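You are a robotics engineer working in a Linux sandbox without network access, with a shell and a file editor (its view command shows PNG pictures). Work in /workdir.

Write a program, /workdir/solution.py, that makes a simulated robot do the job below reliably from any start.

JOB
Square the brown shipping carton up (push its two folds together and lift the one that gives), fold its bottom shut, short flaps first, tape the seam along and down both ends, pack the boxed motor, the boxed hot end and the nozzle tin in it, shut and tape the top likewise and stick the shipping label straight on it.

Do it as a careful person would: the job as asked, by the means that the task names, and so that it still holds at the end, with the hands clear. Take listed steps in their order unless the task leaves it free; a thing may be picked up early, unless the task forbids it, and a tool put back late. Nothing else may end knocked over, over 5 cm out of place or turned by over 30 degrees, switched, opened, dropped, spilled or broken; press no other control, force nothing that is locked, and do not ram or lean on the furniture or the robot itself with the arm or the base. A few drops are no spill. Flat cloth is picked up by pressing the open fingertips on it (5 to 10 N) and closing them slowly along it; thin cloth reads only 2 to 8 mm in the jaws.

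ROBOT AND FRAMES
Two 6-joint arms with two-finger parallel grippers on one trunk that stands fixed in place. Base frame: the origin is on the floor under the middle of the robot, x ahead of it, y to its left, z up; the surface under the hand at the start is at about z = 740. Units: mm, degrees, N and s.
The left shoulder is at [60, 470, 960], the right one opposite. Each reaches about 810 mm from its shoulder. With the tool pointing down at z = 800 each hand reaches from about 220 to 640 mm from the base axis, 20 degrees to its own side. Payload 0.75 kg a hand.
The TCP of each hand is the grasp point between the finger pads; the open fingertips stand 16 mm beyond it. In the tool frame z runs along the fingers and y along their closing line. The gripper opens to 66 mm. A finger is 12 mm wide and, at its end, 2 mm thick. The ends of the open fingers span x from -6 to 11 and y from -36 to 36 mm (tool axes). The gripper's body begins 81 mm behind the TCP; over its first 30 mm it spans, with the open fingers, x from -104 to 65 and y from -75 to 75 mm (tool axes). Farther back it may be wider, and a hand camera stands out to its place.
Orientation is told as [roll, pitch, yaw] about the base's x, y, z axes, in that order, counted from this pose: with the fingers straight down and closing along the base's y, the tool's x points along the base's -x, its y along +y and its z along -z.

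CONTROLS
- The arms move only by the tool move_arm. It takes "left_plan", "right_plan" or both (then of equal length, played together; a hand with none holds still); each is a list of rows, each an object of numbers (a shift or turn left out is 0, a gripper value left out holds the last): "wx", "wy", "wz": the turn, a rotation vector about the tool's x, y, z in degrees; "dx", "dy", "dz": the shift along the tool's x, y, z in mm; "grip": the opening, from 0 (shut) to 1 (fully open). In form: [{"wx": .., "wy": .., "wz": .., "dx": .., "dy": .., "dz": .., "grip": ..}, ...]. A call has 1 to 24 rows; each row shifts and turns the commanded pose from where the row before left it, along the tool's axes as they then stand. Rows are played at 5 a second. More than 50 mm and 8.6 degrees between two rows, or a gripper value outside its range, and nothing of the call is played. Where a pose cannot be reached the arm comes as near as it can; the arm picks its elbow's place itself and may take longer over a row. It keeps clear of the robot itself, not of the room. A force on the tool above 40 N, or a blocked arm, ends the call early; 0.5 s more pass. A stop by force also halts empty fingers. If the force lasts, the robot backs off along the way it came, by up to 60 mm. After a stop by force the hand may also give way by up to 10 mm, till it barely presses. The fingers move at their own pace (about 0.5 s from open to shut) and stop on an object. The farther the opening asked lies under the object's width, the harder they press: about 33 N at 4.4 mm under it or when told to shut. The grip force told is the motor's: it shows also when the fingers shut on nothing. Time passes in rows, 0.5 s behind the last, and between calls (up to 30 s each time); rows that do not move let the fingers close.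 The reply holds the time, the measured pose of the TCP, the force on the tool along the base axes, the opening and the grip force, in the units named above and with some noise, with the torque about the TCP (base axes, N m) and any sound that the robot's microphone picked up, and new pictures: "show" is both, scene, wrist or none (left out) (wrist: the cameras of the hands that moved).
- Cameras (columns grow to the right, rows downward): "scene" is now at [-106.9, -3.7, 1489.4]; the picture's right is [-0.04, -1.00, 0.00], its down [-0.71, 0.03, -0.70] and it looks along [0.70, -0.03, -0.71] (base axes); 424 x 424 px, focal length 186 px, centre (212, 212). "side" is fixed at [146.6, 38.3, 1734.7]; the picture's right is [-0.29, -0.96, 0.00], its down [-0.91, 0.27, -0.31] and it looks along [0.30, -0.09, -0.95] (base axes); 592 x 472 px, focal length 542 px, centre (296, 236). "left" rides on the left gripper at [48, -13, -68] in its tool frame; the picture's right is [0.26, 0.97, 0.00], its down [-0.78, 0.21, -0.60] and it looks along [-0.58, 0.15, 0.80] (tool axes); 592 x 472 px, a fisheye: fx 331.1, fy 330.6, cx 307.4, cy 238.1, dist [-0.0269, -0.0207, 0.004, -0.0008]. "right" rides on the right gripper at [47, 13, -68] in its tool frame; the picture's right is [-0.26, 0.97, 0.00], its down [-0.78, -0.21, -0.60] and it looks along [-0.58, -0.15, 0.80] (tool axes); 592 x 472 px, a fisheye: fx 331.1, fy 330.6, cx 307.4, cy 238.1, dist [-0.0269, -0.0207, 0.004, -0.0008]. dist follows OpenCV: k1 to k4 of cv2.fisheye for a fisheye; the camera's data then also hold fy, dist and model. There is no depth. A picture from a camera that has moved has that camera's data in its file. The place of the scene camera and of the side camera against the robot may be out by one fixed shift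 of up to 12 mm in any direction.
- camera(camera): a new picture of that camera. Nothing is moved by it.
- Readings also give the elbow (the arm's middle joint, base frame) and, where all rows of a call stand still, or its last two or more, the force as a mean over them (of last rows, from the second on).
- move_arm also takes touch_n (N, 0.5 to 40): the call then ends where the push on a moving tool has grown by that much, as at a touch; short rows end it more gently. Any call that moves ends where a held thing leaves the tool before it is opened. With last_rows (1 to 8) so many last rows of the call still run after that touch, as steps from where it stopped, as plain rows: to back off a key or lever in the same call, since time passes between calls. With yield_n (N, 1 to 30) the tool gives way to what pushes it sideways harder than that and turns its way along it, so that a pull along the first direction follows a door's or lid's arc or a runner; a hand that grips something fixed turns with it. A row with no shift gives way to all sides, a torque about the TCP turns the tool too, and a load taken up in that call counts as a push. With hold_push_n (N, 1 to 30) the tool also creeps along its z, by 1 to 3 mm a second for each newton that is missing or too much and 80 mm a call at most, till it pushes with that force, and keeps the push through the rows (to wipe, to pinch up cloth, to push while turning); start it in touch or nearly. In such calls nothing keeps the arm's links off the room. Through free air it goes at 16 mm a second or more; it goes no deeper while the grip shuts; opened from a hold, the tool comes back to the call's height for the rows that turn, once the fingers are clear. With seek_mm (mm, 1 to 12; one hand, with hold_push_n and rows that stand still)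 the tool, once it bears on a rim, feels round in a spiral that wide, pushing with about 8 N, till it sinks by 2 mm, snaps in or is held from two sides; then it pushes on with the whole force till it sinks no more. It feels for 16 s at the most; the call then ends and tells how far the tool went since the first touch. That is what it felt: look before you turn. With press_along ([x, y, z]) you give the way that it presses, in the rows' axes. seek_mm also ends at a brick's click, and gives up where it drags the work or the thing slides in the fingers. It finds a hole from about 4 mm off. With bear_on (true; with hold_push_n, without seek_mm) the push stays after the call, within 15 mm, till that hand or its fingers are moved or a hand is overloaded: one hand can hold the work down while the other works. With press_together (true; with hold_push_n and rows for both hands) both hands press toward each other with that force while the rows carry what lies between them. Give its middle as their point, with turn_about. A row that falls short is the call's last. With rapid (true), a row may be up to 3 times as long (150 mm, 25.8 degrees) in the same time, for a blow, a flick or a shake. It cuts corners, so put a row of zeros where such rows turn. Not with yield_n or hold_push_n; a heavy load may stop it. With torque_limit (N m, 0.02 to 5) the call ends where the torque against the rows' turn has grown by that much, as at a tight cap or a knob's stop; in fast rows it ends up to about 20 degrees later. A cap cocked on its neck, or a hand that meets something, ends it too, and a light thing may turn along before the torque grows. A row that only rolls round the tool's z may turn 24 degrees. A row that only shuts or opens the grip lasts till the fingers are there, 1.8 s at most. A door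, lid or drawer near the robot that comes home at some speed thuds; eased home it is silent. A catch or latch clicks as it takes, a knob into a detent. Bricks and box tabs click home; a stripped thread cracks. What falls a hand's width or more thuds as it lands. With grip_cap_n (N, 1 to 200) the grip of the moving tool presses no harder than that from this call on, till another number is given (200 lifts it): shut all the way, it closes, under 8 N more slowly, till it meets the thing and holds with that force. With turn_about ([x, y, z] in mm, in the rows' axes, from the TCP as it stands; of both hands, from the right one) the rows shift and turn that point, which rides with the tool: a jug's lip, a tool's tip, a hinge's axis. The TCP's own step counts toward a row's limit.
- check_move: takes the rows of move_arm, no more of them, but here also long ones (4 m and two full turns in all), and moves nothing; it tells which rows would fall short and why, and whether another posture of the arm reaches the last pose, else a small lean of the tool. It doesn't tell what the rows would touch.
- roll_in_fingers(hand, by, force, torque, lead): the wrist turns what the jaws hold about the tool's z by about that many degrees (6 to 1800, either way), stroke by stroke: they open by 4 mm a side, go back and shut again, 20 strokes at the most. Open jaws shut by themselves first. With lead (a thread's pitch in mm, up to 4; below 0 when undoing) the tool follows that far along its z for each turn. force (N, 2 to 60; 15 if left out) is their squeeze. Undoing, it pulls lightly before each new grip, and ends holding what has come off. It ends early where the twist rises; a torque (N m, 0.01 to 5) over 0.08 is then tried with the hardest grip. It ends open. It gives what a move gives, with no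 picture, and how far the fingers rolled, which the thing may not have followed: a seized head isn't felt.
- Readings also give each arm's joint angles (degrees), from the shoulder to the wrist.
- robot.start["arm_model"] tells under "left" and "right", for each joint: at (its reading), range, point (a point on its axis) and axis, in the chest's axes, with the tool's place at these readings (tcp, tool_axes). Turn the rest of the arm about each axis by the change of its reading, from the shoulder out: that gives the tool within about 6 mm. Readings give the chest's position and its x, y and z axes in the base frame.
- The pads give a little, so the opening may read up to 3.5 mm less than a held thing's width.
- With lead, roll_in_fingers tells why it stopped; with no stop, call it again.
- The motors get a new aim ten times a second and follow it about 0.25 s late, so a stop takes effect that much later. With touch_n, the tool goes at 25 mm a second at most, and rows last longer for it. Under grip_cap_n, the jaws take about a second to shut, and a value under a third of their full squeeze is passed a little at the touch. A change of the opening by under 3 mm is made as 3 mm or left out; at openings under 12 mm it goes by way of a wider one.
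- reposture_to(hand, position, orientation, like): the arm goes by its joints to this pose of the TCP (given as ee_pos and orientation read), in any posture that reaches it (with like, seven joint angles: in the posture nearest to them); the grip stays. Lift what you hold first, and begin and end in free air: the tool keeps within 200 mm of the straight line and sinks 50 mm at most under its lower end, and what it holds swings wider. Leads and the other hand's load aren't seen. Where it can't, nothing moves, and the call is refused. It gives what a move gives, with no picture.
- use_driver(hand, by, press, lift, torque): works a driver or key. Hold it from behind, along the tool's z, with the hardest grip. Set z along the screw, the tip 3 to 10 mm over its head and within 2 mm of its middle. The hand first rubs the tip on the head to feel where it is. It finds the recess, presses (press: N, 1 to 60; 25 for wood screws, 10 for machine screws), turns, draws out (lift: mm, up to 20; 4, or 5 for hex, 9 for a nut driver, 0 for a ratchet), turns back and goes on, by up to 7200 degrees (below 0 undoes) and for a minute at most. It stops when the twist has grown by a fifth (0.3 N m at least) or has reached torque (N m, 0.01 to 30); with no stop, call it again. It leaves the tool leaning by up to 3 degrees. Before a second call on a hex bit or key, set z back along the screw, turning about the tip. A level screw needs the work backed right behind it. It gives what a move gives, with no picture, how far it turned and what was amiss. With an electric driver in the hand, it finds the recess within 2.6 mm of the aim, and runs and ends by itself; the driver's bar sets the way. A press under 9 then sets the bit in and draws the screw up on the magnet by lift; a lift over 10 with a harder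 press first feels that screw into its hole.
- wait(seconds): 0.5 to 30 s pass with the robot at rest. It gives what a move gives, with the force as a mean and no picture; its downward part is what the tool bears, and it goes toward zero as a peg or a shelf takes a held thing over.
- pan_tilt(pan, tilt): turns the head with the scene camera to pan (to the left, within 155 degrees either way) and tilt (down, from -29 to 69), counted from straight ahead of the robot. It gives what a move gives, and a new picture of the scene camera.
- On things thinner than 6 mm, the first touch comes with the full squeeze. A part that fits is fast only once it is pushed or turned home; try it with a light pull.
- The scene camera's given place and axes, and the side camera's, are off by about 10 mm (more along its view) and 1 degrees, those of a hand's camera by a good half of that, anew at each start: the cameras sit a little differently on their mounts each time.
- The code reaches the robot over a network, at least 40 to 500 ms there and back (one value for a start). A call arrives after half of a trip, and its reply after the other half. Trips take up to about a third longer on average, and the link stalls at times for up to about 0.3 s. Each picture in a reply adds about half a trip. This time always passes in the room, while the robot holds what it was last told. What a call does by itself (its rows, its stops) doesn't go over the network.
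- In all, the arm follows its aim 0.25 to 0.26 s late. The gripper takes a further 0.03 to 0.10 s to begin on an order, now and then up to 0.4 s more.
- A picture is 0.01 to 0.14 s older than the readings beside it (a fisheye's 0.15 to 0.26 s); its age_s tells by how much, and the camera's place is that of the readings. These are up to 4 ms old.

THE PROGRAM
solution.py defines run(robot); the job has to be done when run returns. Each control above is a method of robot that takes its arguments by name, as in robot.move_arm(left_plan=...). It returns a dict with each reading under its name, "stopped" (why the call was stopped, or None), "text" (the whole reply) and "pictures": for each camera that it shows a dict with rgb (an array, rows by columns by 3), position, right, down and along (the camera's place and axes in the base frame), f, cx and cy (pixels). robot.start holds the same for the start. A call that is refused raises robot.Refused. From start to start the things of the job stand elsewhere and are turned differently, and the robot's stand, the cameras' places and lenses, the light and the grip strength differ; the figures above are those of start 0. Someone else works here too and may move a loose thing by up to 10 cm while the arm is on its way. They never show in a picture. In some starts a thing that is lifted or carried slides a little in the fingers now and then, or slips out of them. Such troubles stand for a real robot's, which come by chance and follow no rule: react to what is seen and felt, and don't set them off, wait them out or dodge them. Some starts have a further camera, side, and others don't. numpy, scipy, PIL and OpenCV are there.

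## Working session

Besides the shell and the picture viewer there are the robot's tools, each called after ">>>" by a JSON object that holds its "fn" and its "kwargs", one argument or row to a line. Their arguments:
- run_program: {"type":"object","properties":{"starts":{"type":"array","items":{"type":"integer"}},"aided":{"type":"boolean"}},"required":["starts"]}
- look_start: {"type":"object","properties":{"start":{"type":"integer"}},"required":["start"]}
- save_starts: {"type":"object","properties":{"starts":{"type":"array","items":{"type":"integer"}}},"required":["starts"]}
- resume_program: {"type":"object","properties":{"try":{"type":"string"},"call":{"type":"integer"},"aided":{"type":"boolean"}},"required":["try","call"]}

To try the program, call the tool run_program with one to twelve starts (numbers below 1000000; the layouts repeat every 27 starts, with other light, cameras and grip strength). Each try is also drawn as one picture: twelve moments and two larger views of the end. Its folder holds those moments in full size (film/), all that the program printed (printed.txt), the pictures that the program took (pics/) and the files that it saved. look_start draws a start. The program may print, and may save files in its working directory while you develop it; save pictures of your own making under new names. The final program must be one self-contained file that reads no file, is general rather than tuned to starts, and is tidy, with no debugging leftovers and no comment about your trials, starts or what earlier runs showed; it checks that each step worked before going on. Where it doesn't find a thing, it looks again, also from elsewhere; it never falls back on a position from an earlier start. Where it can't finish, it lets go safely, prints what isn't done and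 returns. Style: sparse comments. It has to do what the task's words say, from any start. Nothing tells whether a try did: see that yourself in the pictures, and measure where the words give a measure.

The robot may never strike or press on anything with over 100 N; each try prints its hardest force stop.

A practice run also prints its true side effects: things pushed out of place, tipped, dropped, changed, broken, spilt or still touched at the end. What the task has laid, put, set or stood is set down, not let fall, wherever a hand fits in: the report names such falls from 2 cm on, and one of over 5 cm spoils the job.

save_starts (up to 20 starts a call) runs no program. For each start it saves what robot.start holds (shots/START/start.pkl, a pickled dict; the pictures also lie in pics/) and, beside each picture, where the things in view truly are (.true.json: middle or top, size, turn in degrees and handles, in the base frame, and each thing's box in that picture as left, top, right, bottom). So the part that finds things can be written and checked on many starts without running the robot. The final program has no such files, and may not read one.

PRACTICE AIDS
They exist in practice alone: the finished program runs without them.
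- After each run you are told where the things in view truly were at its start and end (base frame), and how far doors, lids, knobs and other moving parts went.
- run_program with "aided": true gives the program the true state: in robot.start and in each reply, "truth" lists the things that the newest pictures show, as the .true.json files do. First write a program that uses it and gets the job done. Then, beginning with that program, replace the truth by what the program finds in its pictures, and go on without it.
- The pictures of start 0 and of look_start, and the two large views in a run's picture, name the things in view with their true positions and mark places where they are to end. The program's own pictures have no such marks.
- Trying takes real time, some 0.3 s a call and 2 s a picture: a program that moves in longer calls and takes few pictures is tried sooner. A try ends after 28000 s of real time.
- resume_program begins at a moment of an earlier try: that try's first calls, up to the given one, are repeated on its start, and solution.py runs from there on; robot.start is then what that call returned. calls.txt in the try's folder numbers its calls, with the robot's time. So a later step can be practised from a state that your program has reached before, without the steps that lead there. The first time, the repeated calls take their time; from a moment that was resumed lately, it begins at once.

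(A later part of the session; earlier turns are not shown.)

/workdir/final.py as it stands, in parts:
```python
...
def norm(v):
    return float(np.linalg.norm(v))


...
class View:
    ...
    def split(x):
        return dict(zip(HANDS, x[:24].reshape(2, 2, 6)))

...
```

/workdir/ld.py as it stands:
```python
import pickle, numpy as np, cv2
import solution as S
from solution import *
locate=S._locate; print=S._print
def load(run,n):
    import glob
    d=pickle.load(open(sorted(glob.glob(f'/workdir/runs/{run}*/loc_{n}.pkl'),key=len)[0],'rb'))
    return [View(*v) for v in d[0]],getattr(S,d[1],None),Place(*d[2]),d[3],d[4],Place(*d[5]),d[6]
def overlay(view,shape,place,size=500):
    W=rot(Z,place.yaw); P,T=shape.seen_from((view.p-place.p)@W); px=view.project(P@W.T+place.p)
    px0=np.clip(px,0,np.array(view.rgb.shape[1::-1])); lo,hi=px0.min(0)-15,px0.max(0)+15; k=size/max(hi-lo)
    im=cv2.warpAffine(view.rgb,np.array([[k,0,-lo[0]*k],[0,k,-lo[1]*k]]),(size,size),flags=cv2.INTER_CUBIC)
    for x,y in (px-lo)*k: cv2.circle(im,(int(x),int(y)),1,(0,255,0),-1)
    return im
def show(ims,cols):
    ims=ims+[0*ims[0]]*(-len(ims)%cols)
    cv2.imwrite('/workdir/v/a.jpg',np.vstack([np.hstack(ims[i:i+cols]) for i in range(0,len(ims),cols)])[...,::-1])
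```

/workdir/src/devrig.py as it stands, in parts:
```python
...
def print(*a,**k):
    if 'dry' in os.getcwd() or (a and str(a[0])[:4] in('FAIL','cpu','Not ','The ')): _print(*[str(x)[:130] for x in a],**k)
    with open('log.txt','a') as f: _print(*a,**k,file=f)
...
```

```bash
cd /workdir && sed -n 560,1000p final.py
```

```text
        for middle, radius in rings:
            spokes = np.array([heading(a) for a in np.arange(0, 360, 40 * spacing / radius)])
            P.append(middle + radius * spokes)
            T.append(np.cross(Z, spokes))
        self.P, self.T, self.spacing = np.vstack(P), np.vstack(T), spacing

    def seen_from(self, eye):
        inverse, pad = np.linalg.inv(self.blocks[:, 1:]), 0.05 / np.linalg.norm(self.blocks[:, None, 1:], axis=-1)
        u, d = (self.P - self.blocks[:, :1]) @ inverse, (eye - self.P) @ inverse + 1e-9
        t0, t1 = (pad - u) / d, (1 - pad - u) / d
        free = ~(np.maximum(np.minimum(t0, t1).max(-1), 0) < np.maximum(t0, t1).min(-1)).any(0)
        return self.P[free], self.T[free]


def cuboid(length, width, low, high, middle=0.0):
    return A(middle - length / 2, -width / 2, low), length * X, width * Y, (high - low) * Z


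def tube(skew, upper, lower):
    """The carton about its middle, with the flaps' angles at either end in the order front, right, back, left."""
    slant, corner, blocks = heading(skew), -110 * X - 75 * heading(skew), []
    for k, (way, length, half) in enumerate(((X, 220, 50.5), (slant, 150, 46.5), (-X, 220, 50.5), (-slant, 150, 46.5))):
        out = np.cross(way, Z)
        blocks.append((corner - half * Z, length * way, CARD * out, 2 * half * Z))
        for up, f in ((Z, upper[k]), (-Z, lower[k])):
            face = out * cos(f) + up * sin(f)
            blocks.append((corner + half * up + 2 * way + CARD / 2 * (out - face), (length - 4) * way, CARD * face,
                           75.8 * (up * cos(f) - out * sin(f))))
        corner = corner + length * way
    return np.array(blocks)


def raised(blocks, z):
    return Shape(blocks + np.array([z * Z, 0 * Z, 0 * Z, 0 * Z]), spacing=14)


def lying(skew, far=0):
    return raised(tube(skew, [0] * 4, [far] * 4) @ rot(X, 90).T, CARD + 75 * sin(skew))


def on_side(skew):
    return lying(skew, 90)


def upside_down(skew, *flaps):
    return raised(tube(skew, flaps, [0] * 4), 126.3)


def upright(skew, *flaps):
    return raised(tube(skew, flaps, [90] * 4), 52.3)


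def agreement(pictures, shape, about, places):
    """The pictures' support for the shape at each of the places (x, y, z, yaw), and the number of points judged."""
    total, count = np.zeros(len(places)), 0
    turns = Rot.from_euler('z', places[:, 3:], degrees=True).as_matrix().transpose(0, 2, 1)
    for edges, slack in pictures:
        P, T = shape.seen_from((edges.view.p - about[:3]) @ rot(Z, about[3]))
        step = 1 + len(P) * len(places) // 600000
        votes = edges.support(P[::step] @ turns + places[:, None, :3], T[::step] @ turns, slack)
        total, count = total + step * votes.sum(1), count + step * np.count_nonzero(votes[0])
    return total, count


def explained(pictures, shape, x):
    """How much of the pictures' edges the shape accounts for at the place x, counting edges that coincide only once."""
    total, W = 0, rot(Z, x[3])
    for edges, slack in pictures:
        P, T = shape.seen_from((edges.view.p - x[:3]) @ W)
        P, T = P @ W.T + x[:3], T @ W.T
        px, ends = ((edges.view.project(Q) @ (1, 1j)).astype(np.complex64) for Q in (P, P + shape.spacing * T))
        length = np.abs(ends - px) + 1e-3
        way = (ends - px) / length
        offset = (px[:, None] - px) * way.conj()
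        alike = (np.abs((way[:, None] * way.conj()).imag) < 0.25) * np.clip(1.4 - np.abs(offset.imag) / 4, 0, 1)
        crowd = (alike * np.maximum(0, 1 - np.abs(offset.real) / length)).sum(1)
        total += edges.support(P, T, slack) @ (length / crowd)
    return total


def locate(views, model, guess, mm, degrees, hinges=(), rise=0):
    """Fits the model to the pictures within mm and degrees of the guess; hinges gives the range of each angle."""
    edges = [Edges(view) for view in views]

    def grid(x, step, n, m):
        spin = min(degrees / m, step * 57 / size)
        counts = n, n, int(rise > 0 and n < 3), m * (degrees > 0)
        axes = [np.arange(-k, k + 1) * d for k, d in zip(counts, (step, step, step, spin))]
        return x + np.stack(np.meshgrid(*axes, indexing='ij'), -1).reshape(-1, 4)

    def refine(x, angles, shares=(0.43, 0.21)):
        for step in coarse * A(*shares):
            pictures, places = [(e, step) for e in edges], grid(x, step, 2, 2)
            x = places[agreement(pictures, model(*angles), x, places)[0].argmax()]
            for k, (low, high) in enumerate(hinges):
                fine = step * (1.3 if k else 0.6)
                nearby = np.unique(np.clip(angles[k] + fine * np.arange(-2, 3), low, high))
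                tries = np.arange(low, high + 0.1, fine) if step > 0.3 * coarse else nearby
                places = x[None] if k else grid(x, step, 1, 1)
                shapes = [model(*angles[:k], a, *angles[k + 1:]) for a in tries]
                scores = np.array([[explained(pictures, s, x)] if k else agreement(pictures, s, x, places)[0] for s in shapes])
                i, j = np.unravel_index(scores.argmax(), scores.shape)
                x, angles = places[j], (*angles[:k], float(tries[i]), *angles[k + 1:])
        score, count = agreement([(e, 1) for e in edges], model(*angles), x, x[None])
        return score[0], count, x, angles

    shape, x = model(*guess.angles), np.append(guess.p, guess.yaw)
    size = np.linalg.norm(shape.P[:, :2], axis=1).mean()
    coarse = np.clip(norm(views[0].p - guess.p) / 50, 2.5, 7)
    places = grid(x, coarse, max(3, int(mm / coarse)), max(1, int(degrees * size / 57 / coarse)))
    scores, found = agreement([(e, coarse) for e in edges], shape, x, places)[0], [refine(x, guess.angles)]
    for _ in range(5):
        best = places[scores.argmax()]
        scores[np.linalg.norm((places - best) * A(1, 1, 1, size / 57), axis=1) < 15] = -np.inf
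        found.append(refine(best, guess.angles))
    score, count, x, angles = refine(*max(found, key=lambda f: f[0])[2:], (0.36, 0.17, 0.09, 0.04))
    return Place(x[:3], x[3], angles, score / max(count, 0.25 * len(shape.P)) + 0.2)


def gun_shape():
    return Shape([cuboid(137, 21, 28, 58, 2)], [(ROLL, 54), (ROLL, 37.5), (ROLLER + 25.5 * Z, 11.5)])


def held_gun_shape():
    """The gun about the place of the grip, with the jaws' closing line as z."""
    blocks = [cuboid(137, 21, 28, 58, 2), (A(93, -11, 19), 75 * X, 75 * Y, 48 * Z),
              (ROLLER - A(11, 5, 25.5), 22 * X, 10 * Y, 51 * Z)]
    shape, W = Shape(blocks, [(ROLL, 54), (ROLL, 37.5), (ROLL - 48 * Z, 54)]), rot(X, 90)
    shape.blocks[:, 0] -= HANDLE
    shape.blocks, shape.P, shape.T = shape.blocks @ W, (shape.P - HANDLE) @ W, shape.T @ W
    return shape


def board_shape():
    return Shape([cuboid(150, 280, 0, BOARD)], spacing=12)


class Good(NamedTuple):
    name: str
    size: tuple
    colour: tuple
    spot: float
    lean: float
    roll: float

    def shape(self):
        length, width, height = self.size
        return Shape([cuboid(length, width, 0, height)]) if length > width else Shape(rings=[(height * Z, width / 2)])


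def patch(middle, along, across, step=2):
    """A grid of points about the middle, reaching as far as the two vectors either way."""
    a, b = (np.linspace(-1, 1, round(2 * norm(v) / step) + 1) for v in (along, across))
    return middle + a[:, None, None] * along + b[:, None] * across


def spot_good(views, good, middle, reach):
    """Finds one of the goods by its colour, then by its edges."""
    P = patch(middle + good.size[2] * Z, 1.3 * reach * X, reach * Y)
    light = np.log(views[0].sample(P).astype(np.float32) + 15)
    seen = (views[0].sample(P, views[0].mask) > 250) & (P[..., 0] > BENCH_EDGE)
    like = (light - np.median(light[seen], axis=0)) @ A(*good.colour) * seen
    like = cv2.GaussianBlur(cv2.blur(like, (21, 21)) - 0.8 * cv2.blur(like, (55, 55)), (0, 0), 4)
    found = []
    for _ in range(2):
        best = P[np.unravel_index(like.argmax(), like.shape)]
        if like.max() > 0.1 and not any(f.match > 0.44 for f in found):
            found.append(locate(views, good.shape, Place(best - good.size[2] * Z, -80), 28, 90 * (good.size[0] > good.size[1])))
        like[np.linalg.norm(P - best, axis=-1) < 60] = 0
    return max(found, key=lambda f: f.match, default=Place(middle, 0))


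def spot_label(view, guess, mm, degrees, lifted=0):
    """Fits a rectangle of the label's size that is paler inside than outside; its near end may be lifted."""
    out = np.repeat([X, -X, Y, -Y], 12, axis=0)
    rim = (out + np.cross(Z, out) * np.tile(np.linspace(-0.9, 0.9, 12), 4)[:, None]) * A(57, 38, 0)
    rim[:, 2] = lifted * (0.5 - rim[:, 0] / 114)
    pale, best = np.log(view.rgb[..., 2].astype(np.float32) + 15), guess
    for step, n, m in ((5, mm / 5, degrees // 5), (2, 3, 3), (0.7, 3, 3)):
        middles, fits = patch(best.p, n * step * X, n * step * Y, step).reshape(-1, 1, 3), []
        for yaw in best.yaw + step * np.arange(-m, m + 1):
            inside, outside = (view.sample(middles + (rim + k * (step + 1.5) * out) @ rot(Z, -yaw), pale) for k in (-1, 1))
            scores = np.tanh(2.5 * (inside - outside)).mean(1)
            fits.append(Place(middles[scores.argmax(), 0], yaw, (), scores.max()))
        best = max(fits, key=lambda fit: fit.match)
    return best


# ---------------------------------------------------------------- the job

STRAIGHT, SLANTED, TAPING = Place(A(395, 15, BENCH), -90), Place(A(403, -40, BENCH), -45), Place(A(395, -44, BENCH), -36)
GOODS = (Good('boxed motor', (72, 50, 42), (-0.3, 1, 0.3), 0, 14, -16),
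         Good('boxed hot end', (96, 48, 30), (-0.5, 0, 0.5), 8, 16, 16),
         Good('nozzle tin', (53, 53, 24), (1, -0.7, -0.3), -68, -21, 0))
SKEW, FLAP = (80, 100), (-40, 110)
PIVOT = A(3, 0, 10)


def blade(c, s, turn, depth, z, tilt=57, width=66):
    """The pose with the lower fingertip at depth past the near edge of the lying carton."""
    R = aim(c.yaw + 90 + turn, tilt, -90)
    return Pose(c.at(s, depth - 126, z) - R @ A(2.5, width / 2 + 3, 16), R)


def between(a, b, t):
    return Place(a.p + (b.p - a.p) * t, a.yaw + wrap(b.yaw - a.yaw) * t)


class Job(Rig):
    def __init__(self, robot):
        super().__init__(robot)
        self.carton, self.model = Place(A(440, 0, BENCH), -88, (2,)), lying
        self.gun, self.gun_rest, self.reach, self.droop = Place(A(380, -295, BENCH), 0), None, None, None
        self.board, self.flat = Place(A(445, 330, BENCH), -90), Place(A(520, 15, BENCH), -90)
        self.label = Place(A(410, -425, BENCH + 89), 0)
        self.taped, self.labelled, self.packed, self.views, self.loads, self.bite = False, False, [], [], {}, 44

    def both(self, pose, *steps, **options):
        return self.go(**{h: [pose(h, *step) for step in steps] for h in HANDS}, **options)

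    def find(self, what, hands, target, far, tilt, fit, least):
        """Looks at the target, again from elsewhere if need be, until the fit is good."""
        for k, aside in enumerate((0 * X, A(30, 50, 30), A(-20, -50, 40))):
            self.go(**{h: vantage(h, target + aside, far, tilt) for h in hands}, swing=True, rest=2, grip=1)
            self.take_command(*hands)
            self.views = [self.look(camera) for camera in (*hands, 'scene')]
            found = fit(self.views, k)
            if found.match > least * (1 - 0.06 * k):
                return found
        raise Trouble(f'the {what} was not found')

    def watch(self, *hinges, rise=0):
        middle = np.clip(self.carton.p, A(390, -40, 0), A(470, 40, 0)) + (750 if self.model is lying else 850) * Z
        self.carton = self.find('carton', HANDS, middle, 390, 20, lambda views, k: locate(
            views, self.model, self.carton, 120 + 30 * k, 28 + 20 * k, hinges, rise), 0.25)

    def watch_standing(self):
        self.watch(SKEW, *[FLAP] * (0 if self.taped else 4))

    def repeat(self, step, done, tries=3):
        """Takes the step until it is done, with a fresh look after any trouble."""
        reason = 'it did not come out as it should'
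        for _ in range(tries):
            if done():
                return
            try:
                step()
            except Trouble as trouble:
                reason = trouble
                self.let_go()
                self.watch((0, 110), *[FLAP] * (0 if self.taped else len(self.carton.angles) - 1))
        if not done():
            raise Trouble(reason)

    def put_down(self, hand):
        """Sets what the hand carries down where it belongs."""
        place = self.loads.pop(hand)
        self.move(hand, place + 240 * Z, swing=True, speed=25)
        self.move(hand, place + 45 * Z, speed=25)
        self.move(hand, place + Z, speed=6)
        self.grip(hand, min(1, (self.width(hand) + 25) / 66), grip_cap_n=200)
        self.move(hand, place + 130 * Z, speed=25)

    def let_go(self):
        self.loads = {h: place for h, place in self.loads.items() if self.width(h) > 15}
        for hand in HANDS:
            if hand not in self.loads:
                if self.shut[hand] and self.width(hand) > 1:
                    with suppress(Trouble):
                        self.touch_down(hand, 5, 150)
                self.withdraw(hand)
        for hand in list(self.loads):
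            with suppress(Trouble):
                self.move(hand, self.pose(hand) + 90 * Z, speed=12)
            try:
                self.put_down(hand)
            except Trouble:
                self.withdraw(hand)

    def seize(self, hand, thing, shape, grasp, width, force):
        """Comes down on the thing, following it if it has moved, and checks that it sits rightly in the jaws."""
        def look_closely(degrees):
            return locate([self.look(hand)], shape, thing, 42, degrees * (len(shape().blocks) > 0), rise=1)

        self.move(hand, grasp(thing) + 42 * Z - 90 * grasp(thing).R[:, 2], swing=True, grip=1)
        for _ in range(4):
            self.move(hand, grasp(thing) + 42 * Z, speed=20)
            self.settle(hand)
            before, thing = thing, look_closely(12)
            if thing.match < 0.3:
                raise Trouble('a thing was no longer where it had been seen')
            if thing.near(before, 5, 4):
                break
        self.move(hand, grasp(thing), speed=10)
        self.grip(hand, 0, grip_cap_n=force)
        held = look_closely(6)
        if abs(self.width(hand) - width) > 4.5 or held.match < 0.3 or abs((held.p - thing.p) @ self.pose(hand).R[:, 0]) > 13:
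            self.grip(hand, 1, grip_cap_n=200)
            raise Trouble('a thing was not gripped well')
        self.loads[hand] = grasp(thing)
        return thing

    @property
    def top(self):
        return 179.0 if self.model is upside_down else 105.0

    # ------------------------------------------------------------ squaring up

    def level(self):
        """Finds the bench's height, and room to open the carton beside the board with the goods."""
        self.watch(rise=1)
        self.shift = (BENCH - self.carton.p[2]) * Z
        self.carton = self.carton._replace(p=self.carton.p + self.shift)
        self.board = self.find('order board', ['left'], self.board.p, 380, 0,
                               lambda views, k: locate(views, board_shape, self.board, 100, 25), 0.3)
        room = (self.flat.at(-190, -12) - self.board.at(75, 0)) @ self.board.along
        self.flat = self.flat._replace(p=self.flat.at(np.clip(40 - room, 0, 35), 0))
        self.find_label()

    def slide_flat(self):
        def press(hand, c, z, force=0):
            s, height = (-160, 8) if hand == 'left' else (105, 12)
            return self.pressing(hand, tip(c.at(s, -20, height + z), aim(-40 * SIDE[hand], 10)), -force * Z)

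        c = self.carton
        self.both(press, (c, 80), swing=True, grip=0)
        self.both(press, (c, 12))
        self.both(press, (c, 0, 6), speed=8)
        self.both(press, (between(c, self.flat, 0.5), 0, 6.5), (self.flat, 0, 7), speed=14)
        self.both(press, (self.flat, 90))
        self.carton = self.flat._replace(angles=c.angles)
        self.watch()

    def take_back_flap(self):
        """The left hand holds the carton down while the right works a finger under the top flap and pinches it."""
        def edge(s, depth, z, *more):
            return blade(c, s, 15, depth, z + floor, *more)

        c, floor = self.carton, 0
        hold = tip(c.at(-55, -20, 12), aim(-45, 10))
        self.go(left=hold + 80 * Z, right=edge(90, -18, 70, 45), swing=True, grip=1)
        self.go(left=hold + 12 * Z, right=edge(90, -18, 8))
        self.settle(*HANDS)
        self.touch_down('right')
        floor = self.pose('right').p[2] + self.pose('right').R[2] @ A(2.5, 36, 16) - BENCH
        self.go(left=self.pressing('left', hold, -12 * Z), right=edge(90, -12, 2), speed=6)
        self.settle('right', within=1.2)
        self.move('right', edge(90, 8, 1.5), edge(90, 11, 9), edge(90, 13, 18, 66), speed=5)
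        self.move('right', *[edge(125 if k % 2 else 80, self.bite - 25 + 7 * k, 19, 68) for k in range(4)], speed=12)
        self.move('right', edge(120, self.bite, 28, 61, 3), grip=0, speed=8, rest=3)
        self.move('left', hold + 90 * Z)
        if not 1.2 < self.width('right') < 5:
            self.bite += 3 if self.width('right') < 3 else -3
            raise Trouble('the flap was not caught')

    def open_tube(self):
        """Pushes the left fold toward the right one while that side is lifted."""
        def push(a, force=0, gap=0, rise=0):
            lean = min(0.6 * a - 10, 46)
            height = 5 * abs(sin(lean)) + np.clip(a / 5 - 7, 0, 8) + rise
            pose = tip(c.at(-40 - 150 * cos(a) - gap, -12, height), aim(c.yaw, lean))
            return self.pressing('left', pose, force * (c.along - 0.4 * Z))

        def lift(a, force=0):
            pose = blade(c, 130, 12, 36, max(28, 8 + 150 * sin(a)), min(90, 58 + 0.7 * a), 3)
            return self.pressing('right', pose, -force * c.along)

        self.repeat(self.slide_flat, lambda: self.carton.near(self.flat, 15, 5) and self.carton.p[1] < self.flat.p[1] + 9)
        c = self.carton
        self.take_back_flap()
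        self.move('right', lift(0), speed=10)
        self.move('left', push(0, 0, 19, 80), swing=True, grip=0.7)
        self.move('left', push(0, 0, 19, 20))
        self.settle('left', within=3)
        self.move('left', push(0, 0, 19, -3), push(0, 3, 0, -1), speed=8)
        steps = (15, 6), (22, 7), (30, 7), (45, 6), (60, 5), (75, 5), (90, 5), (100, 4.5)
        with suppress(Trouble):  # the span between the hands tells how far it got
            self.go(left=[push(*step) for step in steps], right=[lift(*step) for step in steps], speed=9)
        if not 120 < (self.pose('right').p - self.pose('left').p) @ c.along < 235:
            self.withdraw('left')
            self.move('right', lift(45), lift(0), speed=15)
            raise Trouble('the carton did not open')
        self.go(left=[push(65), push(40, 0, 0, 11), push(20, 0, 20, 150)], right=[lift(90)] * 3, speed=20)
        self.set_tube_down()

    def set_tube_down(self):
        c, start, end = self.carton, self.aimed('right'), A(425, -100, BENCH + 249)
        self.park('left')
        path = []
        for k in (0, 15, 30, 45, 60, 75, 90):
            p = start.p + (end - start.p) * k / 90
            path.append(Pose(A(*p[:2], BENCH + 25 + 249 * sin(k) + 150 * cos(k)), rot(c.along, -k) @ start.R))
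        self.move('right', *path, speed=20)
        down = Pose(end, path[-1].R)
        self.move('right', down - 6 * Z, speed=8)
        self.grip('right', 0.5)
        self.move('right', down.about(end, rot(heading(-45), 15)) + 45 * Z, speed=15)
        self.move('right', self.aimed('right') + A(-50, -70, 30))
        self.model = upside_down
        self.carton = Place(A(*end[:2], BENCH) - 45 * c.along - 75 * heading(c.yaw + 50), c.yaw, (50, 0, 0, 0, 0))
        self.watch((25, 100))

    def push_folds_together(self):
        """Holds the long flaps next to the two folds and pushes them on past square, since the card springs back."""
        def pinch(hand, c, skew, force=0, rise=0):
            arm = -SIDE[hand] * (72 * c.along + 76.5 * heading(c.yaw + skew))
            pose = Pose(c.p + arm + (241 + rise) * Z, aim(c.yaw + 90 - 90 * SIDE[hand], 43))
            return self.pressing(hand, pose, -force * unit(arm))

        c, skew = self.carton, self.carton.angles[0]
        self.both(pinch, (c, skew, 0, 60), swing=True, grip=0.42)
        self.settle(*HANDS, within=3)
        self.both(pinch, (c, skew), speed=15)
        self.both(pinch, (c, skew), grip=0, rest=2)
        self.both(pinch, *[(STRAIGHT, a, a / 24) for a in np.linspace(skew + 25, 137, 5)], speed=14, rest=2)
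        self.both(pinch, (STRAIGHT, 110, 2), (STRAIGHT, 82), speed=16)
        self.both(pinch, (STRAIGHT, 82), grip=0.5, rest=1)
        self.both(pinch, (STRAIGHT, 82, 0, 60))
        self.carton = STRAIGHT._replace(angles=(80, *c.angles[1:]))
        self.watch((25, 105))

    def square_up(self):
        self.level()
        self.repeat(self.open_tube, lambda: self.model is upside_down, 4)
        self.repeat(self.push_folds_together, lambda: self.carton.angles[0] > 72)

    def turn_to(self, goal):
        def astride(hand, c, gap=0, force=0, rise=0):
            """Open fingers on either side of an upright edge."""
            k, askew = SIDE[hand], np.clip(-45 - c.yaw, -20, 20)
            inward = k * heading(c.yaw - 40)
            point = c.at(k * (23 * cos(45 + askew) - 113.5), k * (78.5 - 23 * sin(45 + askew)), self.top - 30 + rise)
            pose = tip(point - (3 + gap) * inward, aim(c.yaw + askew + 45 - 90 * k, 30))
            return self.pressing(hand, pose, force * inward, point)

        def turn_carton():
            c = self.carton
            self.both(astride, (c, 45, 0, 110), swing=True, grip=0.7)
            self.both(astride, (c, 45))
            self.both(astride, *[(between(c, goal, t), 0, 1.5) for t in np.linspace(0, 1, 5)], speed=14)
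            self.both(astride, (goal, 45), speed=20)
```

```bash
cd /workdir && sed -n 1000,1393p final.py
```

```text
            self.both(astride, (goal, 45), speed=20)
            self.both(astride, (goal, 45, 0, 110))
            self.carton = goal._replace(angles=c.angles)
            self.watch_standing()

        self.repeat(turn_carton, lambda: self.carton.near(goal, 16, 4.5))

    # ------------------------------------------------------------ folding

    def bend_in(self, hinge, out, lean, force, start):
        """Bends two opposite flaps in at once, each with the pad of the outer finger."""
        def with_pad(hand, share, push=0, rise=0):
            f = np.interp(share, (-1, 0, 1), (min(start[hand], 1.4 * start[hand]) - 10, start[hand] - 5, 90))
            face, R = out[hand] * cos(f) + Z * sin(f), rot(np.cross(Z, out[hand]), 25) @ lean[hand]
            point = hinge[hand] + 58 * (Z * cos(f) - out[hand] * sin(f)) + CARD * face + rise * Z
            return self.pressing(hand, tip(point - 15 * np.sign(out[hand] @ R[:, 1]) * R[:, 1], R), -push * face)

        self.both(with_pad, (-1, 0, 75), swing=True, grip=0.45)
        self.both(with_pad, (-1, 0, 30))
        self.settle(*HANDS, within=3)
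        self.both(with_pad, (-1,), *[(share, min(force, 19 * share)) for share in np.linspace(0, 1, 7)], speed=9, rest=1)
        self.both(with_pad, (0.75,), (0.45,), (0.45, 0, 70), speed=20)

    def fold_short_flaps(self):
        """Folds them so far in that they spring back no higher than about level."""
        def with_tip(hand, f, rise=0):
            R = rot(c.across, -SIDE[hand] * max(0, 150 - f) / 4) @ aim(c.yaw + 90, 15)
            return tip(hinge[hand] + 15 * c.across + 42 * (Z * cos(f) - out[hand] * sin(f)) + rise * Z, R)

        c = self.carton
        out = {h: -SIDE[h] * c.along for h in HANDS}
        hinge = {h: c.at(-110 * SIDE[h], 0.8 * (c.angles[0] - 90) * SIDE[h], self.top - 7) for h in HANDS}
        if min(c.angles[2::2]) < 35:
            self.bend_in(hinge, out, {h: aim(c.yaw + 90, 10) for h in HANDS}, 5, dict(left=c.angles[4], right=c.angles[2]))
        self.both(with_tip, (55, 80), swing=True, grip=0)
        self.both(with_tip, (55, 15))
        self.settle(*HANDS, within=3)
        self.both(with_tip, *[(f, -5) for f in (70, 85, 100, 115, 130)], (150,), (170,), speed=8, rest=2)
        self.both(with_tip, (150,), (120,), (90,), (55, 20), (55, 85), speed=25)
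        self.carton = c._replace(angles=(90, c.angles[1], 92, c.angles[3], 92))
        self.watch((40, 120), FLAP, FLAP, FLAP, FLAP)

    def trap_short_flaps(self):
        """Holds both down with the flanks of the open right fingers, and turns the long flaps over them by their corners."""
        def pinch(hand, f, back=0, rise=0):
            k = SIDE[hand]
            point = c.at(-k * (88 + back), k * (76.7 - 60 * sin(f)), self.top - 2 + 60 * cos(f) + rise)
            return Pose(point, rot(c.along, k * f) @ aim(c.yaw + 90 - 90 * k, 78, 180))

        def wedge(z, lean=14):
            return tip(c.p - 40 * heading(c.yaw + c.angles[0]) + (self.top + z) * Z, aim(c.yaw + 90, lean, 180))

        def turn_in(hand, f, to):
            self.move(hand, pinch(hand, f, 60, 70), swing=True, grip=0.8)
            self.move(hand, pinch(hand, f, 60))
            self.settle(hand, within=2.5)
            self.move(hand, pinch(hand, f), speed=15)
            self.grip(hand, 0)
            self.move(hand, *[pinch(hand, a, 0, -2) for a in np.linspace(f + 15, to, 5)], speed=20, rest=2)

        c = self.carton
        self.move('right', wedge(105, 32), swing=True, grip=1)
        self.move('right', wedge(30))
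        self.settle('right')
        self.move('right', wedge(-22), speed=8)
        turn_in('left', c.angles[3], 78)
        self.grip('right', 0.4)
        self.move('right', wedge(30), wedge(105, 32), wedge(105, 32) + 200 * c.along, speed=25)
        turn_in('right', c.angles[1], 70)
        self.both(pinch, (60,), (43,), speed=25)
        self.both(pinch, (43,), grip=0.25, rest=2)
        self.both(pinch, (43, 60), (43, 70, 90), speed=20)
        self.carton = c._replace(angles=(c.angles[0], 38, 90, 38, 90))
        self.watch_standing()

    def fold_long_flaps(self):
        self.turn_to(SLANTED)
        c = self.carton
        hinge = {h: c.at(-11 * SIDE[h], 75 * SIDE[h], self.top - CARD) for h in HANDS}
        lean = {h: aim(c.yaw + 90 - 90 * SIDE[h], 30) for h in HANDS}
        self.bend_in(hinge, {h: SIDE[h] * c.across for h in HANDS}, lean, 9, dict(left=c.angles[3], right=c.angles[1]))
        self.carton = c._replace(angles=(c.angles[0], 50, c.angles[2], 50, c.angles[4]))
        self.watch_standing()

    def fold_shut(self):
        self.repeat(self.fold_short_flaps, lambda: min(self.carton.angles[2::2]) > 76, 5)
        self.repeat(self.trap_short_flaps, lambda: min(self.carton.angles[1::2]) > 27)
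        self.repeat(self.fold_long_flaps, lambda: min(self.carton.angles[1::2]) > 42)

    # ------------------------------------------------------------ taping

    def take_gun(self):
        def grasp(at, most=17):
            """A little aside where the label feeder stands close by."""
            R = aim(min(at.yaw, bearing('right', at.at(*HANDLE)) - 7), 40, 180)
            aside = np.clip(145 - (at.p - self.label.p) @ self.label.across, 0, most)
            return Pose(at.at(*HANDLE) + aside * at.across + 11 * R[:, 2], R)

        self.gun = self.find('tape gun', ['right'], self.gun.at(95, 0, 50), 300, 0,
                             lambda views, k: locate(views, gun_shape, self.gun, 120, 30 + 70 * k), 0.33)
        self.gun = self.seize('right', self.gun, gun_shape, grasp, 22, 200)
        take = grasp(self.gun, 0)
        self.loads['right'] = self.gun_rest = self.gun_rest or grasp(self.gun)
        self.reach, self.droop = (self.gun.at(*ROLLER) - take.p - take.R @ PIVOT) @ rot(Z, self.gun.yaw), 44
        self.move('right', grasp(self.gun) + 40 * Z, speed=8)
        self.move('right', take + 42 * Z - 90 * take.R[:, 2], take + 280 * Z, speed=20)

    def roller(self, point, way, lean, forward=0, down=0):
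        """The right hand's pose with the gun's roller at the point, headed that way and pressing with these forces."""
        G = frame(np.cross(Z, way), way * sin(lean) - Z * cos(lean))
        R = G @ aim(0, self.droop, 180)
        return self.pressing('right', Pose(point - G @ self.reach - R @ PIVOT, R), forward * way - down * Z, point)

    def seat_gun(self):
        """Stands the gun on its roller and turns the fingers on the handle to the angle that reaches the whole seam."""
        point, way = self.gun.at(100, 10, BOARD + 12), heading(110)
        self.move('right', self.roller(point + 170 * Z, way, -10), swing=True, speed=25)
        self.move('right', self.roller(point + 20 * Z, way, -10), speed=25)
        for self.droop in (self.droop, 34):
            self.move('right', self.roller(point, way, -10, 0, 12), speed=8)
        self.move('right', self.roller(point + 220 * Z, way, -10), speed=25)
        self.gauge_gun()

    def gauge_gun(self):
        """Sees how the gun has settled in the fingers."""
        self.move('right', self.roller(self.carton.at(165, 0, self.top + 40), -self.carton.along, 0), swing=True, speed=25)
        p, R = self.pose('right')
        pivot, G = p + R @ PIVOT, R @ aim(0, self.droop, 180).T
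        self.move('left', vantage('left', pivot + 90 * G[:, 0], 320, 52), swing=True, grip=1, rest=2)
        W = G @ rot(X, 90)
        views = [View(v.pic, (v.p - pivot) @ W, W.T @ v.R, v.mask) for v in map(self.look, ('left', 'right', 'scene'))]
        found = locate(views, held_gun_shape, Place((self.reach + HANDLE - ROLLER) @ rot(X, 90), 0), 28, 25, rise=1)
        sunk = 13 - found.p[1]
        if found.match < 0.23 or self.width('right') < 17 or sunk > 14:
            self.loads['right'] += max(sunk, 0) * (found.match >= 0.23) * Z
            raise Trouble('the tape gun does not sit well in the hand')
        self.reach, self.droop = found.p @ rot(Z, found.yaw) @ rot(X, -90) + ROLLER - HANDLE, self.droop - found.yaw

    def run_tape(self):
        """Rolls up one end, along the seam and down the other, steering against the way the gun gives in the jaws."""
        def roll(*steps, speed=8, rest=0):
            poses = [self.roller(c.at(-s, t, self.top + z), -c.along, *more) for s, t, z, *more in steps]
            self.move('right', *poses, speed=speed, rest=rest)

        def hold(s, t, turn, tilt, rise, force=0):
            return self.pressing('left', tip(c.at(s, t, self.top + rise), aim(c.yaw + turn, tilt)), -force * Z)

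        c, end, astride, beside = self.carton, 110 + CARD + 12, (-50, 0, 0, 35), (0, 58, -55, 55)
        self.move('left', hold(*astride, 100), swing=True, grip=0.85)
        self.move('left', hold(*astride, 60))
        self.settle('left')
        self.move('left', hold(*astride, 20, 10), hold(*astride, 0, 13 if self.packed else 15), speed=6)
        roll((-end - 35, 0, 0, 0), (-end - 25, -6, -52, 8), speed=15)
        self.settle('right')
        roll((-end, -7, -52, 8, 5), (-end, -10, 0, 8, 6.5), (-end + 4, -10, 29, 4, 3), speed=6)
        roll((-103, -4, 12, 0, 0, 10), (-55, 3, 12, -8, 0, 14))
        if self.pose('right').p[2] - self.aimed('right').p[2] < 15:
            raise Trouble('the roller did not get onto the seam')
        self.move('left', hold(*astride, 30), hold(*beside, 30), grip=0.3, speed=20)
        self.move('left', hold(*beside, 0, 15), speed=10)
        t = 12 if self.packed else 5
        roll((100, 5, 12, -15, 0, 12), (110, 5, 12, -45, 0, 6), (end + 12, t, 10, -58, 0, 4), (end + 8, t, -5, -62))
        roll((end, t + 5, -3, -62, -4.5), (end, t + 9, -48, -62, -6.5), speed=6, rest=1)
        roll((end + 30, t + 6, -45, -45), speed=6)
        roll((end + 45, 0, -40, -10), (end + 45, 0, 40, 0), speed=15)
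        self.move('left', hold(*beside, 70))
        self.park('left')
        roll((-100, 0, 50, 0), speed=25)

    def seam_is_taped(self):
        """Looks for the tape's two edges all along the seam and down either end."""
        def taped(view, middle, normal):
            points = np.array([patch(middle + t * c.across, 3 * np.cross(normal, c.across), 2 * c.across).reshape(-1, 3)
                               for t in (-17, 17, -31, 31)])
            light = np.log(view.sample(points).mean(1) + 4)
            red, _, blue = (light[:2] - light[2:]).T
            seen = (view.sample(points, view.mask) > 250).reshape(2, 2, -1).all((0, 2))
            contrast = np.abs(red - blue) + red.clip(0) if normal is Z else red - blue  # on top it may glare
            return min(contrast[seen], default=0) > 0.22

        def facing_end(hand):
            return Pose(c.at(-165 * SIDE[hand], 25 * SIDE[hand], self.top + 25), aim(c.yaw + 65 - 90 * SIDE[hand], 25))

        c = self.carton
        self.both(facing_end, (), swing=True, rest=2)
        views = [self.look(h) for h in HANDS]
        along = [any(taped(view, c.at(s, 0, self.top), Z) for view in self.views[:2] + views) for s in range(-100, 101, 10)]
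        ends = [taped(view, c.at(-113.5 * SIDE[h], 0, self.top - down), c.along)
                for h, view in zip(HANDS, views) for down in range(12, 40 if self.packed else 50, 9)]
        return all(along + ends)

    def tape_once(self):
        self.turn_to(TAPING)
        self.take_gun()
        self.gauge_gun()
        for _ in range(3):
            if not 24 < self.droop < 41.5:
                self.seat_gun()
        self.carton = self.find('carton', ['left'], self.carton.at(0, 0, 110), 390, 20, lambda views, k: locate(
            views, self.model, self.carton, 110, 20), 0.25)
        if not self.carton.near(TAPING, 22, 6):
            raise Trouble('the carton has moved')
        self.run_tape()
        self.put_down('right')
        self.carton = self.carton._replace(angles=(90,) * 5)
        self.watch(SKEW)
        self.taped = self.seam_is_taped()
        self.watch_standing()

    def tape_seam(self):
        self.repeat(self.tape_once, lambda: self.taped, 5)

    # ------------------------------------------------------------ turning over

    def lay_down(self):
        """Takes the carton by its ends; the open left fingers turn it onto its side about the shut right ones."""
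        def squeeze(hand, c, z, turn, gap=0, force=0):
            point = c.at(-SIDE[hand] * (114 + gap), 0, z)
            R = rot(c.along, -turn) @ aim(c.yaw, 83) if hand == 'left' else aim(c.yaw + 180, 55)
            return self.pressing(hand, tip(point, R), SIDE[hand] * force * c.along, point)

        self.turn_to(STRAIGHT)
        c, end = Place(self.carton.at(0, -30), self.carton.yaw), Place(STRAIGHT.at(0, 85), -90)
        self.both(squeeze, (c, 260, 0, 30), swing=True, grip=1)
        self.grip('right', 0)
        self.both(squeeze, (c, 120, 0, 20))
        self.both(squeeze, (c, 120, 0, 0, 6), (c, 150, 0, 0, 6), speed=12)
        turning = [(between(c, end, a / 90), 150 - a / 8 + 25 * sin(2 * a), a, 0, 6) for a in (25, 45, 65, 90)]
        self.both(squeeze, *turning, speed=20)
        self.model, self.carton = on_side, end._replace(angles=(90,))
        self.both(squeeze, (end, 101, 90, 0, 6), (end, 104, 90, 20), speed=10)
        self.both(squeeze, (end, 240, 60, 35))
        self.watch(SKEW)

    def stand_upright(self):
        c = self.carton
        take = Pose(c.at(45, -113, 155), aim(c.yaw + 118, 88, -90))
        ready = take - 60 * take.R[:, 2]
        self.park('left')
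        self.move('right', ready + 110 * Z, swing=True, grip=0.6)
        self.move('right', ready)
        self.settle('right')
        self.move('right', take, speed=12)
        self.grip('right', 0)
        if not 1.2 < self.width('right') < 6:
            raise Trouble('the flap was not caught')
        end = STRAIGHT.at(45, 76.5, 166)
        path = [Pose(take.p + (end - take.p) * a / 90 + (25 + 55 * sin(2 * a)) * Z,
                     rot(Z, (STRAIGHT.yaw - c.yaw) * a / 90) @ rot(c.along, -a) @ take.R) for a in (0, 25, 45, 65, 90)]
        self.move('right', *path, speed=15)
        self.move('right', path[-1] - 29 * Z, speed=8)
        self.grip('right', 0.5)
        self.move('right', path[-1] + 50 * Z, speed=20)
        self.model, self.carton, self.taped = upright, STRAIGHT._replace(angles=(90, 0, 0, 0, 0)), False
        self.watch_standing()

    def turn_over(self):
        self.repeat(self.lay_down, lambda: self.model is on_side)
        self.repeat(self.stand_upright, lambda: self.model is upright)

    # ------------------------------------------------------------ packing

    def spread_long_flaps(self):
        """Bends them outward, for the hand is as wide as the carton."""
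        def within(hand, f, force=0, rise=0):
            out = -SIDE[hand] * c.across
            way, face = Z * cos(f) + out * sin(f), out * cos(f) - Z * sin(f)
            point = c.at(0, 0, self.top - 2 + rise) + 77 * out + 55 * way - 5 * face
            return self.pressing(hand, tip(point, aim(c.yaw + 90 - 90 * SIDE[hand] - 15, 40)), force * face)

        c = self.carton
        self.both(within, (-25, 0, 60), swing=True, grip=0)
        self.settle(*HANDS, within=4)
        self.both(within, (-25,), *[(f, f / 7) for f in (0, 20, 40, 55)], speed=12, rest=2)
        self.both(within, (45,), (10,), (-10, 0, 60), speed=20)
        self.watch_standing()

    def pack(self, good):
        def grasp(at):
            return Pose(at.at(0, 0, low), aim(wrap(at.yaw + 70, 180) - 70, good.lean))

        board, (_, width, height) = self.board.at(0, 0, BOARD), good.size
        c, low = self.carton, max(height - 6, 28)
        above = Pose(c.at(good.spot / 2, 0, 212 + low), aim(c.yaw, 10))
        put = Pose(c.at(good.spot, 2.1 * good.roll, 10 + low * cos(good.roll) + width / 2 * abs(sin(good.roll))),
                   rot(c.along, good.roll) @ aim(c.yaw, good.lean))
        found = self.find(good.name, ['left'], board + A(-25, 0, 25), 310, 0,
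                          lambda views, k: spot_good(views[:1], good, board, 180), 0.4)
        take = grasp(self.seize('left', found, good.shape, grasp, width, 16))
        self.move('left', take + 30 * Z, speed=10)
        self.move('left', take + 205 * Z, above)
        self.move('left', put + 75 * Z, speed=20)
        self.settle('left')
        self.move('left', put, speed=9, rest=1)
        self.grip('left', (width + 9) / 66, grip_cap_n=200)
        self.move('left', put + 100 * Z, speed=12)
        del self.loads['left']
        self.move('left', above)
        self.find(good.name, ['left'], c.at(0, 0, 30), 330, 0,
                  lambda views, k: spot_good(views[:1], good, c.at(0, 0, 7), 100), 0.3)
        self.packed.append(good)
        self.watch_standing()

    def pack_goods(self):
        self.repeat(self.spread_long_flaps, lambda: max(self.carton.angles[1::2]) < -14)
        for good in GOODS:
            self.repeat(lambda: self.pack(good), lambda: good in self.packed, 4)

    # ------------------------------------------------------------ labelling

    def find_label(self):
        self.label = self.find('label', ['right'], self.label.p, 230, 0,
                               lambda views, k: spot_label(views[0], self.label, 120, 40), 0.65)

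    def take_label(self, goal):
        """Pinches its free end from the side, draws it off the feeder and trails it onto the carton."""
        self.find_label()
        label = self.label
        take = Pose(label.at(-47, -24, 1), aim(label.yaw + 80, 84, 90))
        put = take.about(label.p, rot(Z, goal.yaw - label.yaw)) + (goal.at(0, 0, 20) - label.p)
        ready = take - 60 * take.R[:, 2]
        self.move('right', ready + 100 * Z, swing=True, grip=0.35)
        self.move('right', ready)
        self.settle('right', within=2.5)
        self.move('right', take, speed=10)
        self.settle('right')
        self.grip('right', 0)
        self.move('right', take - 15 * label.along + 5 * Z, take - 25 * label.along + 50 * Z, speed=7)
        self.move('right', take + 90 * Z, put + 10 * goal.along + 70 * Z, speed=20)
        self.move('right', put, speed=7)

    def see_label(self, goal, lifted=0):
        return self.find('label', ['left'], goal.p, 290, 20, lambda views, k: spot_label(views[0], goal, 50, 45, lifted), 0.48)

    def dab(self, label, points):
        """Presses on the label at each of the points, and stays on the last."""
        def down_and_up(pose):
            return pose + 18 * Z, pose + 3 * Z, *[self.pressing('left', pose, -6.5 * Z)] * 2, pose + 3 * Z, pose + 18 * Z

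        poses = [tip(label.at(*point), aim(label.yaw - 90, 30)) for point in points]
        self.move('left', poses[0] + 50 * Z, swing=True, grip=0)
        self.move('left', poses[0] + 22 * Z, speed=15)
        self.settle('left', within=2.5)
        self.move('left', *[step for pose in poses for step in down_and_up(pose)][:-2], speed=10)

    def label_place(self):
        return Place(self.carton.at(55, 0, self.top), self.carton.yaw + 90)

    def stick_label(self):
        """The left hand pins the far end while the right one slides out lengthwise, which does not turn the label."""
        goal = self.label_place()
        self.take_label(goal)
        label = self.see_label(goal, 20)
        for _ in range(3):
            if not label.near(goal, 10, 2):
                straight = self.aimed('right').about(label.p, rot(Z, goal.yaw - label.yaw))
                self.move('right', straight + (goal.p - label.p), speed=6, rest=1)
                label = self.see_label(goal, 20)
        self.dab(label, [(46, -22)])
        self.labelled, clear = True, self.aimed('right') + 4 * Z
        with suppress(Trouble):
            self.move('right', clear, grip=0.15, rest=3)
        self.move('right', clear - 35 * label.along, speed=6)
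        self.move('right', clear - 35 * label.along - 50 * clear.R[:, 2] + 100 * Z, speed=20)
        self.park('right')
        self.move('left', self.aimed('left') + 70 * Z)

    def label_carton(self):
        self.turn_to(STRAIGHT)
        self.repeat(self.stick_label, lambda: self.labelled)
        self.dab(self.see_label(self.label_place()), itertools.product(range(47, -49, -19), (-25, 0, 25)))
        self.move('left', self.aimed('left') + 70 * Z)
        self.watch_standing()
        if not self.see_label(self.label_place()).near(self.label_place(), 25, 6):
            raise Trouble('the label is not straight')


def run(robot):
    job = Job(robot)
    steps = [('look over the bench', job.survey), ('square the carton up', job.square_up),
             ('fold the bottom shut', job.fold_shut), ('tape the bottom', job.tape_seam),
             ('turn the carton over', job.turn_over), ('pack the goods', job.pack_goods),
             ('fold the top shut', job.fold_shut), ('tape the top', job.tape_seam), ('stick the label on', job.label_carton)]
    try:
        while steps:
            steps[0][1]()
            del steps[0]
        print('The carton is packed, taped and labelled.')
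    except Exception as trouble:
        print(f'Not done: {", ".join(name for name, _ in steps)} ({trouble}).')
        with suppress(Trouble, robot.Refused):
            job.let_go()
    with suppress(Trouble, robot.Refused):
        job.park(*HANDS)
```

```bash
cd /workdir && cat > /tmp/f.py <<'E'
from ld import *
import glob,sys
for d in sorted(glob.glob('runs/112_*'))+sorted(glob.glob('runs/111_*')):
    last=None; out=[]
    for f in sorted(glob.glob(d+'/loc_*.pkl'),key=lambda s:int(s.split('_')[-1][:-4])):
        L=pickle.load(open(f,'rb'))
        for t in L[-1]:
            if 'feeder' in t['name']:
                p=np.array(t.get('centre',t.get('top')))
                if last is None or norm(p-last)>3: out.append(f"{f.split('_')[-1][:-4]}:{p.round()}/{t.get('yaw')}"); last=p
    print(d[5:],*out)
E
./py /tmp/f.py
```

```text
112_start2000 23:[ 411. -444.  791.]/-91.0
112_start2001 23:[ 420. -408.  791.]/-104.0
112_start2002 23:[ 443. -442.  791.]/-90.0
112_start2003 27:[ 450. -454.  791.]/-88.0
112_start2004 24:[ 417. -401.  791.]/-92.0
112_start2005 23:[ 468. -421.  791.]/-84.0
112_start2006 23:[ 458. -450.  791.]/-81.0
112_start2007 23:[ 433. -448.  791.]/-92.0
112_start2008 20:[ 444. -403.  791.]/-96.0
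112_start2009 23:[ 459. -436.  791.]/-95.0
112_start2010 23:[ 419. -429.  791.]/-96.0
112_start2011 27:[ 399. -440.  791.]/-96.0
111_start156 23:[ 445. -409.  791.]/-99.0
111_start157 23:[ 424. -425.  791.]/-93.0
111_start159 20:[ 427. -416.  791.]/-83.0
111_start160 26:[ 472. -443.  791.]/-84.0
111_start161 23:[ 423. -434.  791.]/-99.0
111_start164 23:[ 411. -444.  791.]/-91.0
111_start176 23:[ 466. -421.  791.]/-82.0
111_start178 23:[ 461. -419.  791.]/-88.0
111_start180 23:[ 429. -439.  791.]/-92.0
111_start181 20:[ 429. -421.  791.]/-94.0
```

```bash
cd /workdir && cat > /tmp/f.py <<'E'
from ld import *
import glob,sys
d='runs/112_start2002'
for f in sorted(glob.glob(d+'/loc_*.pkl'),key=lambda s:int(s.split('_')[-1][:-4])):
    L=pickle.load(open(f,'rb'))
    o=[(t['name'],np.round(t.get('centre',t.get('top'))).tolist(),t.get('yaw')) for t in L[-1] if 'feeder' in t['name'] or 'label' in t['name'] or 'gun' in t['name']]
    print(f.split('_')[-1][:-4],o)
E
./py /tmp/f.py | cut -c1-260 | tail -32; tail -30 runs/112_start2002/log.txt
```

```text
317 [('shipping label', [417.0, -442.0, 829.0], -90.0)]
321 [('shipping label', [417.0, -442.0, 829.0], -90.0)]
325 [('shipping label', [417.0, -442.0, 829.0], -90.0)]
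330 [('shipping label', [417.0, -442.0, 829.0], -90.0)]
333 [('shipping label', [417.0, -442.0, 829.0], -90.0)]
346 [('shipping label', [417.0, -442.0, 829.0], -90.0)]
351 [('shipping label', [417.0, -442.0, 829.0], -90.0)]
355 [('shipping label', [417.0, -442.0, 829.0], -90.0)]
360 [('shipping label', [417.0, -442.0, 829.0], -90.0)]
363 [('shipping label', [417.0, -442.0, 829.0], -90.0)]
374 [('shipping label', [417.0, -442.0, 829.0], -90.0)]
379 [('shipping label', [417.0, -442.0, 829.0], -90.0)]
395 [('shipping label', [417.0, -442.0, 829.0], -90.0)]
423 [('shipping label', [417.0, -442.0, 829.0], -90.0), ('red tape gun', [476.0, -275.0, 783.0], 2.0)]
432 [('shipping label', [417.0, -442.0, 829.0], -90.0), ('red tape gun', [476.0, -275.0, 783.0], 2.0)]
441 [('shipping label', [417.0, -442.0, 829.0], -90.0), ('red tape gun', [476.0, -275.0, 783.0], 2.0)]
450 [('shipping label', [417.0, -442.0, 829.0], -90.0), ('red tape gun', [476.0, -275.0, 783.0], 2.0)]
453 [('shipping label', [417.0, -442.0, 829.0], -90.0), ('label feeder', [443.0, -442.0, 791.0], -90.0), ('red tape gun', [476.0, -275.0, 783.0], 2.0)]
458 [('shipping label', [417.0, -442.0, 829.0], -90.0), ('red tape gun', [476.0, -275.0, 783.0], 2.0), ('label feeder', [443.0, -442.0, 791.0], -90.0)]
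461 [('shipping label', [417.0, -442.0, 829.0], -90.0), ('red tape gun', [476.0, -275.0, 783.0], 2.0), ('label feeder', [443.0, -442.0, 791.0], -90.0)]
469 [('shipping label', [417.0, -442.0, 829.0], -90.0), ('red tape gun', [558.0, -179.0, 1018.0], -137.0)]
472 [('shipping label', [417.0, -442.0, 829.0], -90.0), ('red tape gun', [558.0, -179.0, 1018.0], -137.0)]
512 [('shipping label', [417.0, -442.0, 829.0], -90.0), ('red tape gun', [483.0, -280.0, 783.0], 2.0)]
519 [('shipping label', [417.0, -442.0, 829.0], -90.0), ('red tape gun', [483.0, -280.0, 783.0], 2.0)]
529 [('shipping label', [417.0, -442.0, 829.0], -90.0), ('red tape gun', [483.0, -280.0, 783.0], 2.0)]
539 [('shipping label', [417.0, -442.0, 829.0], -90.0), ('red tape gun', [483.0, -280.0, 783.0], 2.0)]
542 [('shipping label', [417.0, -442.0, 829.0], -90.0), ('label feeder', [443.0, -442.0, 791.0], -90.0), ('red tape gun', [483.0, -280.0, 783.0], 2.0)]
553 [('shipping label', [397.0, -45.0, 857.0], -92.0)]
557 [('shipping label', [389.0, -38.0, 857.0], -87.0)]
569 [('shipping label', [386.0, -37.0, 845.0], -87.0)]
590 [('shipping label', [384.0, -35.0, 845.0], -88.0), ('red tape gun', [483.0, -280.0, 783.0], 2.0)]
593 [('shipping label', [384.0, -35.0, 845.0], -88.0)]
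  TEXT 483 heard: rip, snap, rip, rip
 gun t44 sk-0 reach[174 -39 18] F[3 2 -11] q3=87 swz[-92 2 20] w 21.9 485
  TEXT 486 heard: rip, rip, rip
 gun t41 sk-1 reach[172 -40 18] F[3 1 13] q3=94 swz[-70 -4 11] w 21.9 487
  TEXT 490 heard: rip, rip, rip, rip
  TEXT 491 heard: rip, rip
 gun t38 sk0 reach[170 -39 22] F[2 -19 -3] q3=45 swz[135 -1 -14] w 22.1 493
  TEXT 494 heard: rip
 gun t25 sk11 reach[173 -40 24] F[-5 -6 -1] q3=46 swz[133 -26 -67] w 25.0 495
  TEXT 496 heard: snap
 gun t30 sk9 reach[173 -41 23] F[-2 22 -7] q3=56 swz[187 -20 -72] w 24.8 497
#512 SEE upright [397 -43 740] -39 [93 90 90 90 90] m0.36 T  bb=90 bt=90 fb=90 ft=90 lb=90 lt=90 rt=90 a=87 c[390 -42 792] l-38/-0 hz1.00
TAPE True
#519 SEE upright [397 -43 740] -39 [93 90 90 90 90] m0.35 T  bb=90 bt=90 fb=90 ft=90 lb=90 lt=90 rt=90 a=87 c[390 -42 792] l-38/-0 hz1.00
MARK tape_seam 519
  resync 526 left
#529 SEE upright [400 13 740] -83 [95 90 90 90 90] m0.39 T  bb=90 bt=90 ft=90 lb=90 lt=90 rt=90 a=87 c[392 14 792] l-83/-0 hz1.00
  resync 536 right
#539 SEE upright [398 14 740] -87 [93 90 90 90 90] m0.40 T  bb=90 bt=90 ft=90 lb=90 lt=90 rt=90 a=87 c[390 15 792] l-86/-0 hz1.00
#542 SEE label [422 -443 829] -1 m0.96 T  bt=90 ft=90 lb=90 lt=90 rt=90 a=87 c[390 15 792] l-86/-0 hz1.00 |  label [417 -442 829] y-90.0 t0
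#553 SEE label [406 -49 845] -2 m0.68 T  bb=90 bt=90 fb=90 ft=90 lb=90 lt=90 rb=90 rt=90 a=87 c[390 15 792] l-86/-0 hz1.00 |  label [397 -45 857] y-92.0 t13
#557 SEE label [398 -42 845] 2 m0.70 T  bb=90 bt=90 fb=90 ft=90 lb=90 lt=90 rb=90 rt=90 a=87 c[390 15 792] l-86/-0 hz1.00 |  label [389 -38 857] y-87.0 t13
  resync 567 left
#569 SEE label [394 -41 845] 3 m0.97 T  bb=90 bt=90 fb=90 ft=90 lb=90 lt=90 rt=90 a=87 c[389 17 792] l-86/-0 hz1.00 |  label [386 -37 845] y-87.0 t0
  resync 587 left
#590 SEE upright [396 17 740] -87 [93 90 90 90 90] m0.39 T  bb=90 bt=90 ft=90 lb=90 lt=90 rt=90 a=87 c[388 18 792] l-87/-0 hz1.00
#593 SEE label [393 -39 845] 2 m0.97 T  bb=90 bt=90 fb=90 ft=90 lb=90 lt=90 rt=90 a=87 c[388 18 792] l-87/-0 hz1.00 |  label [384 -35 845] y-88.0 t0
The carton is packed, taped and labelled.
MARK end 594
cpu 214
```

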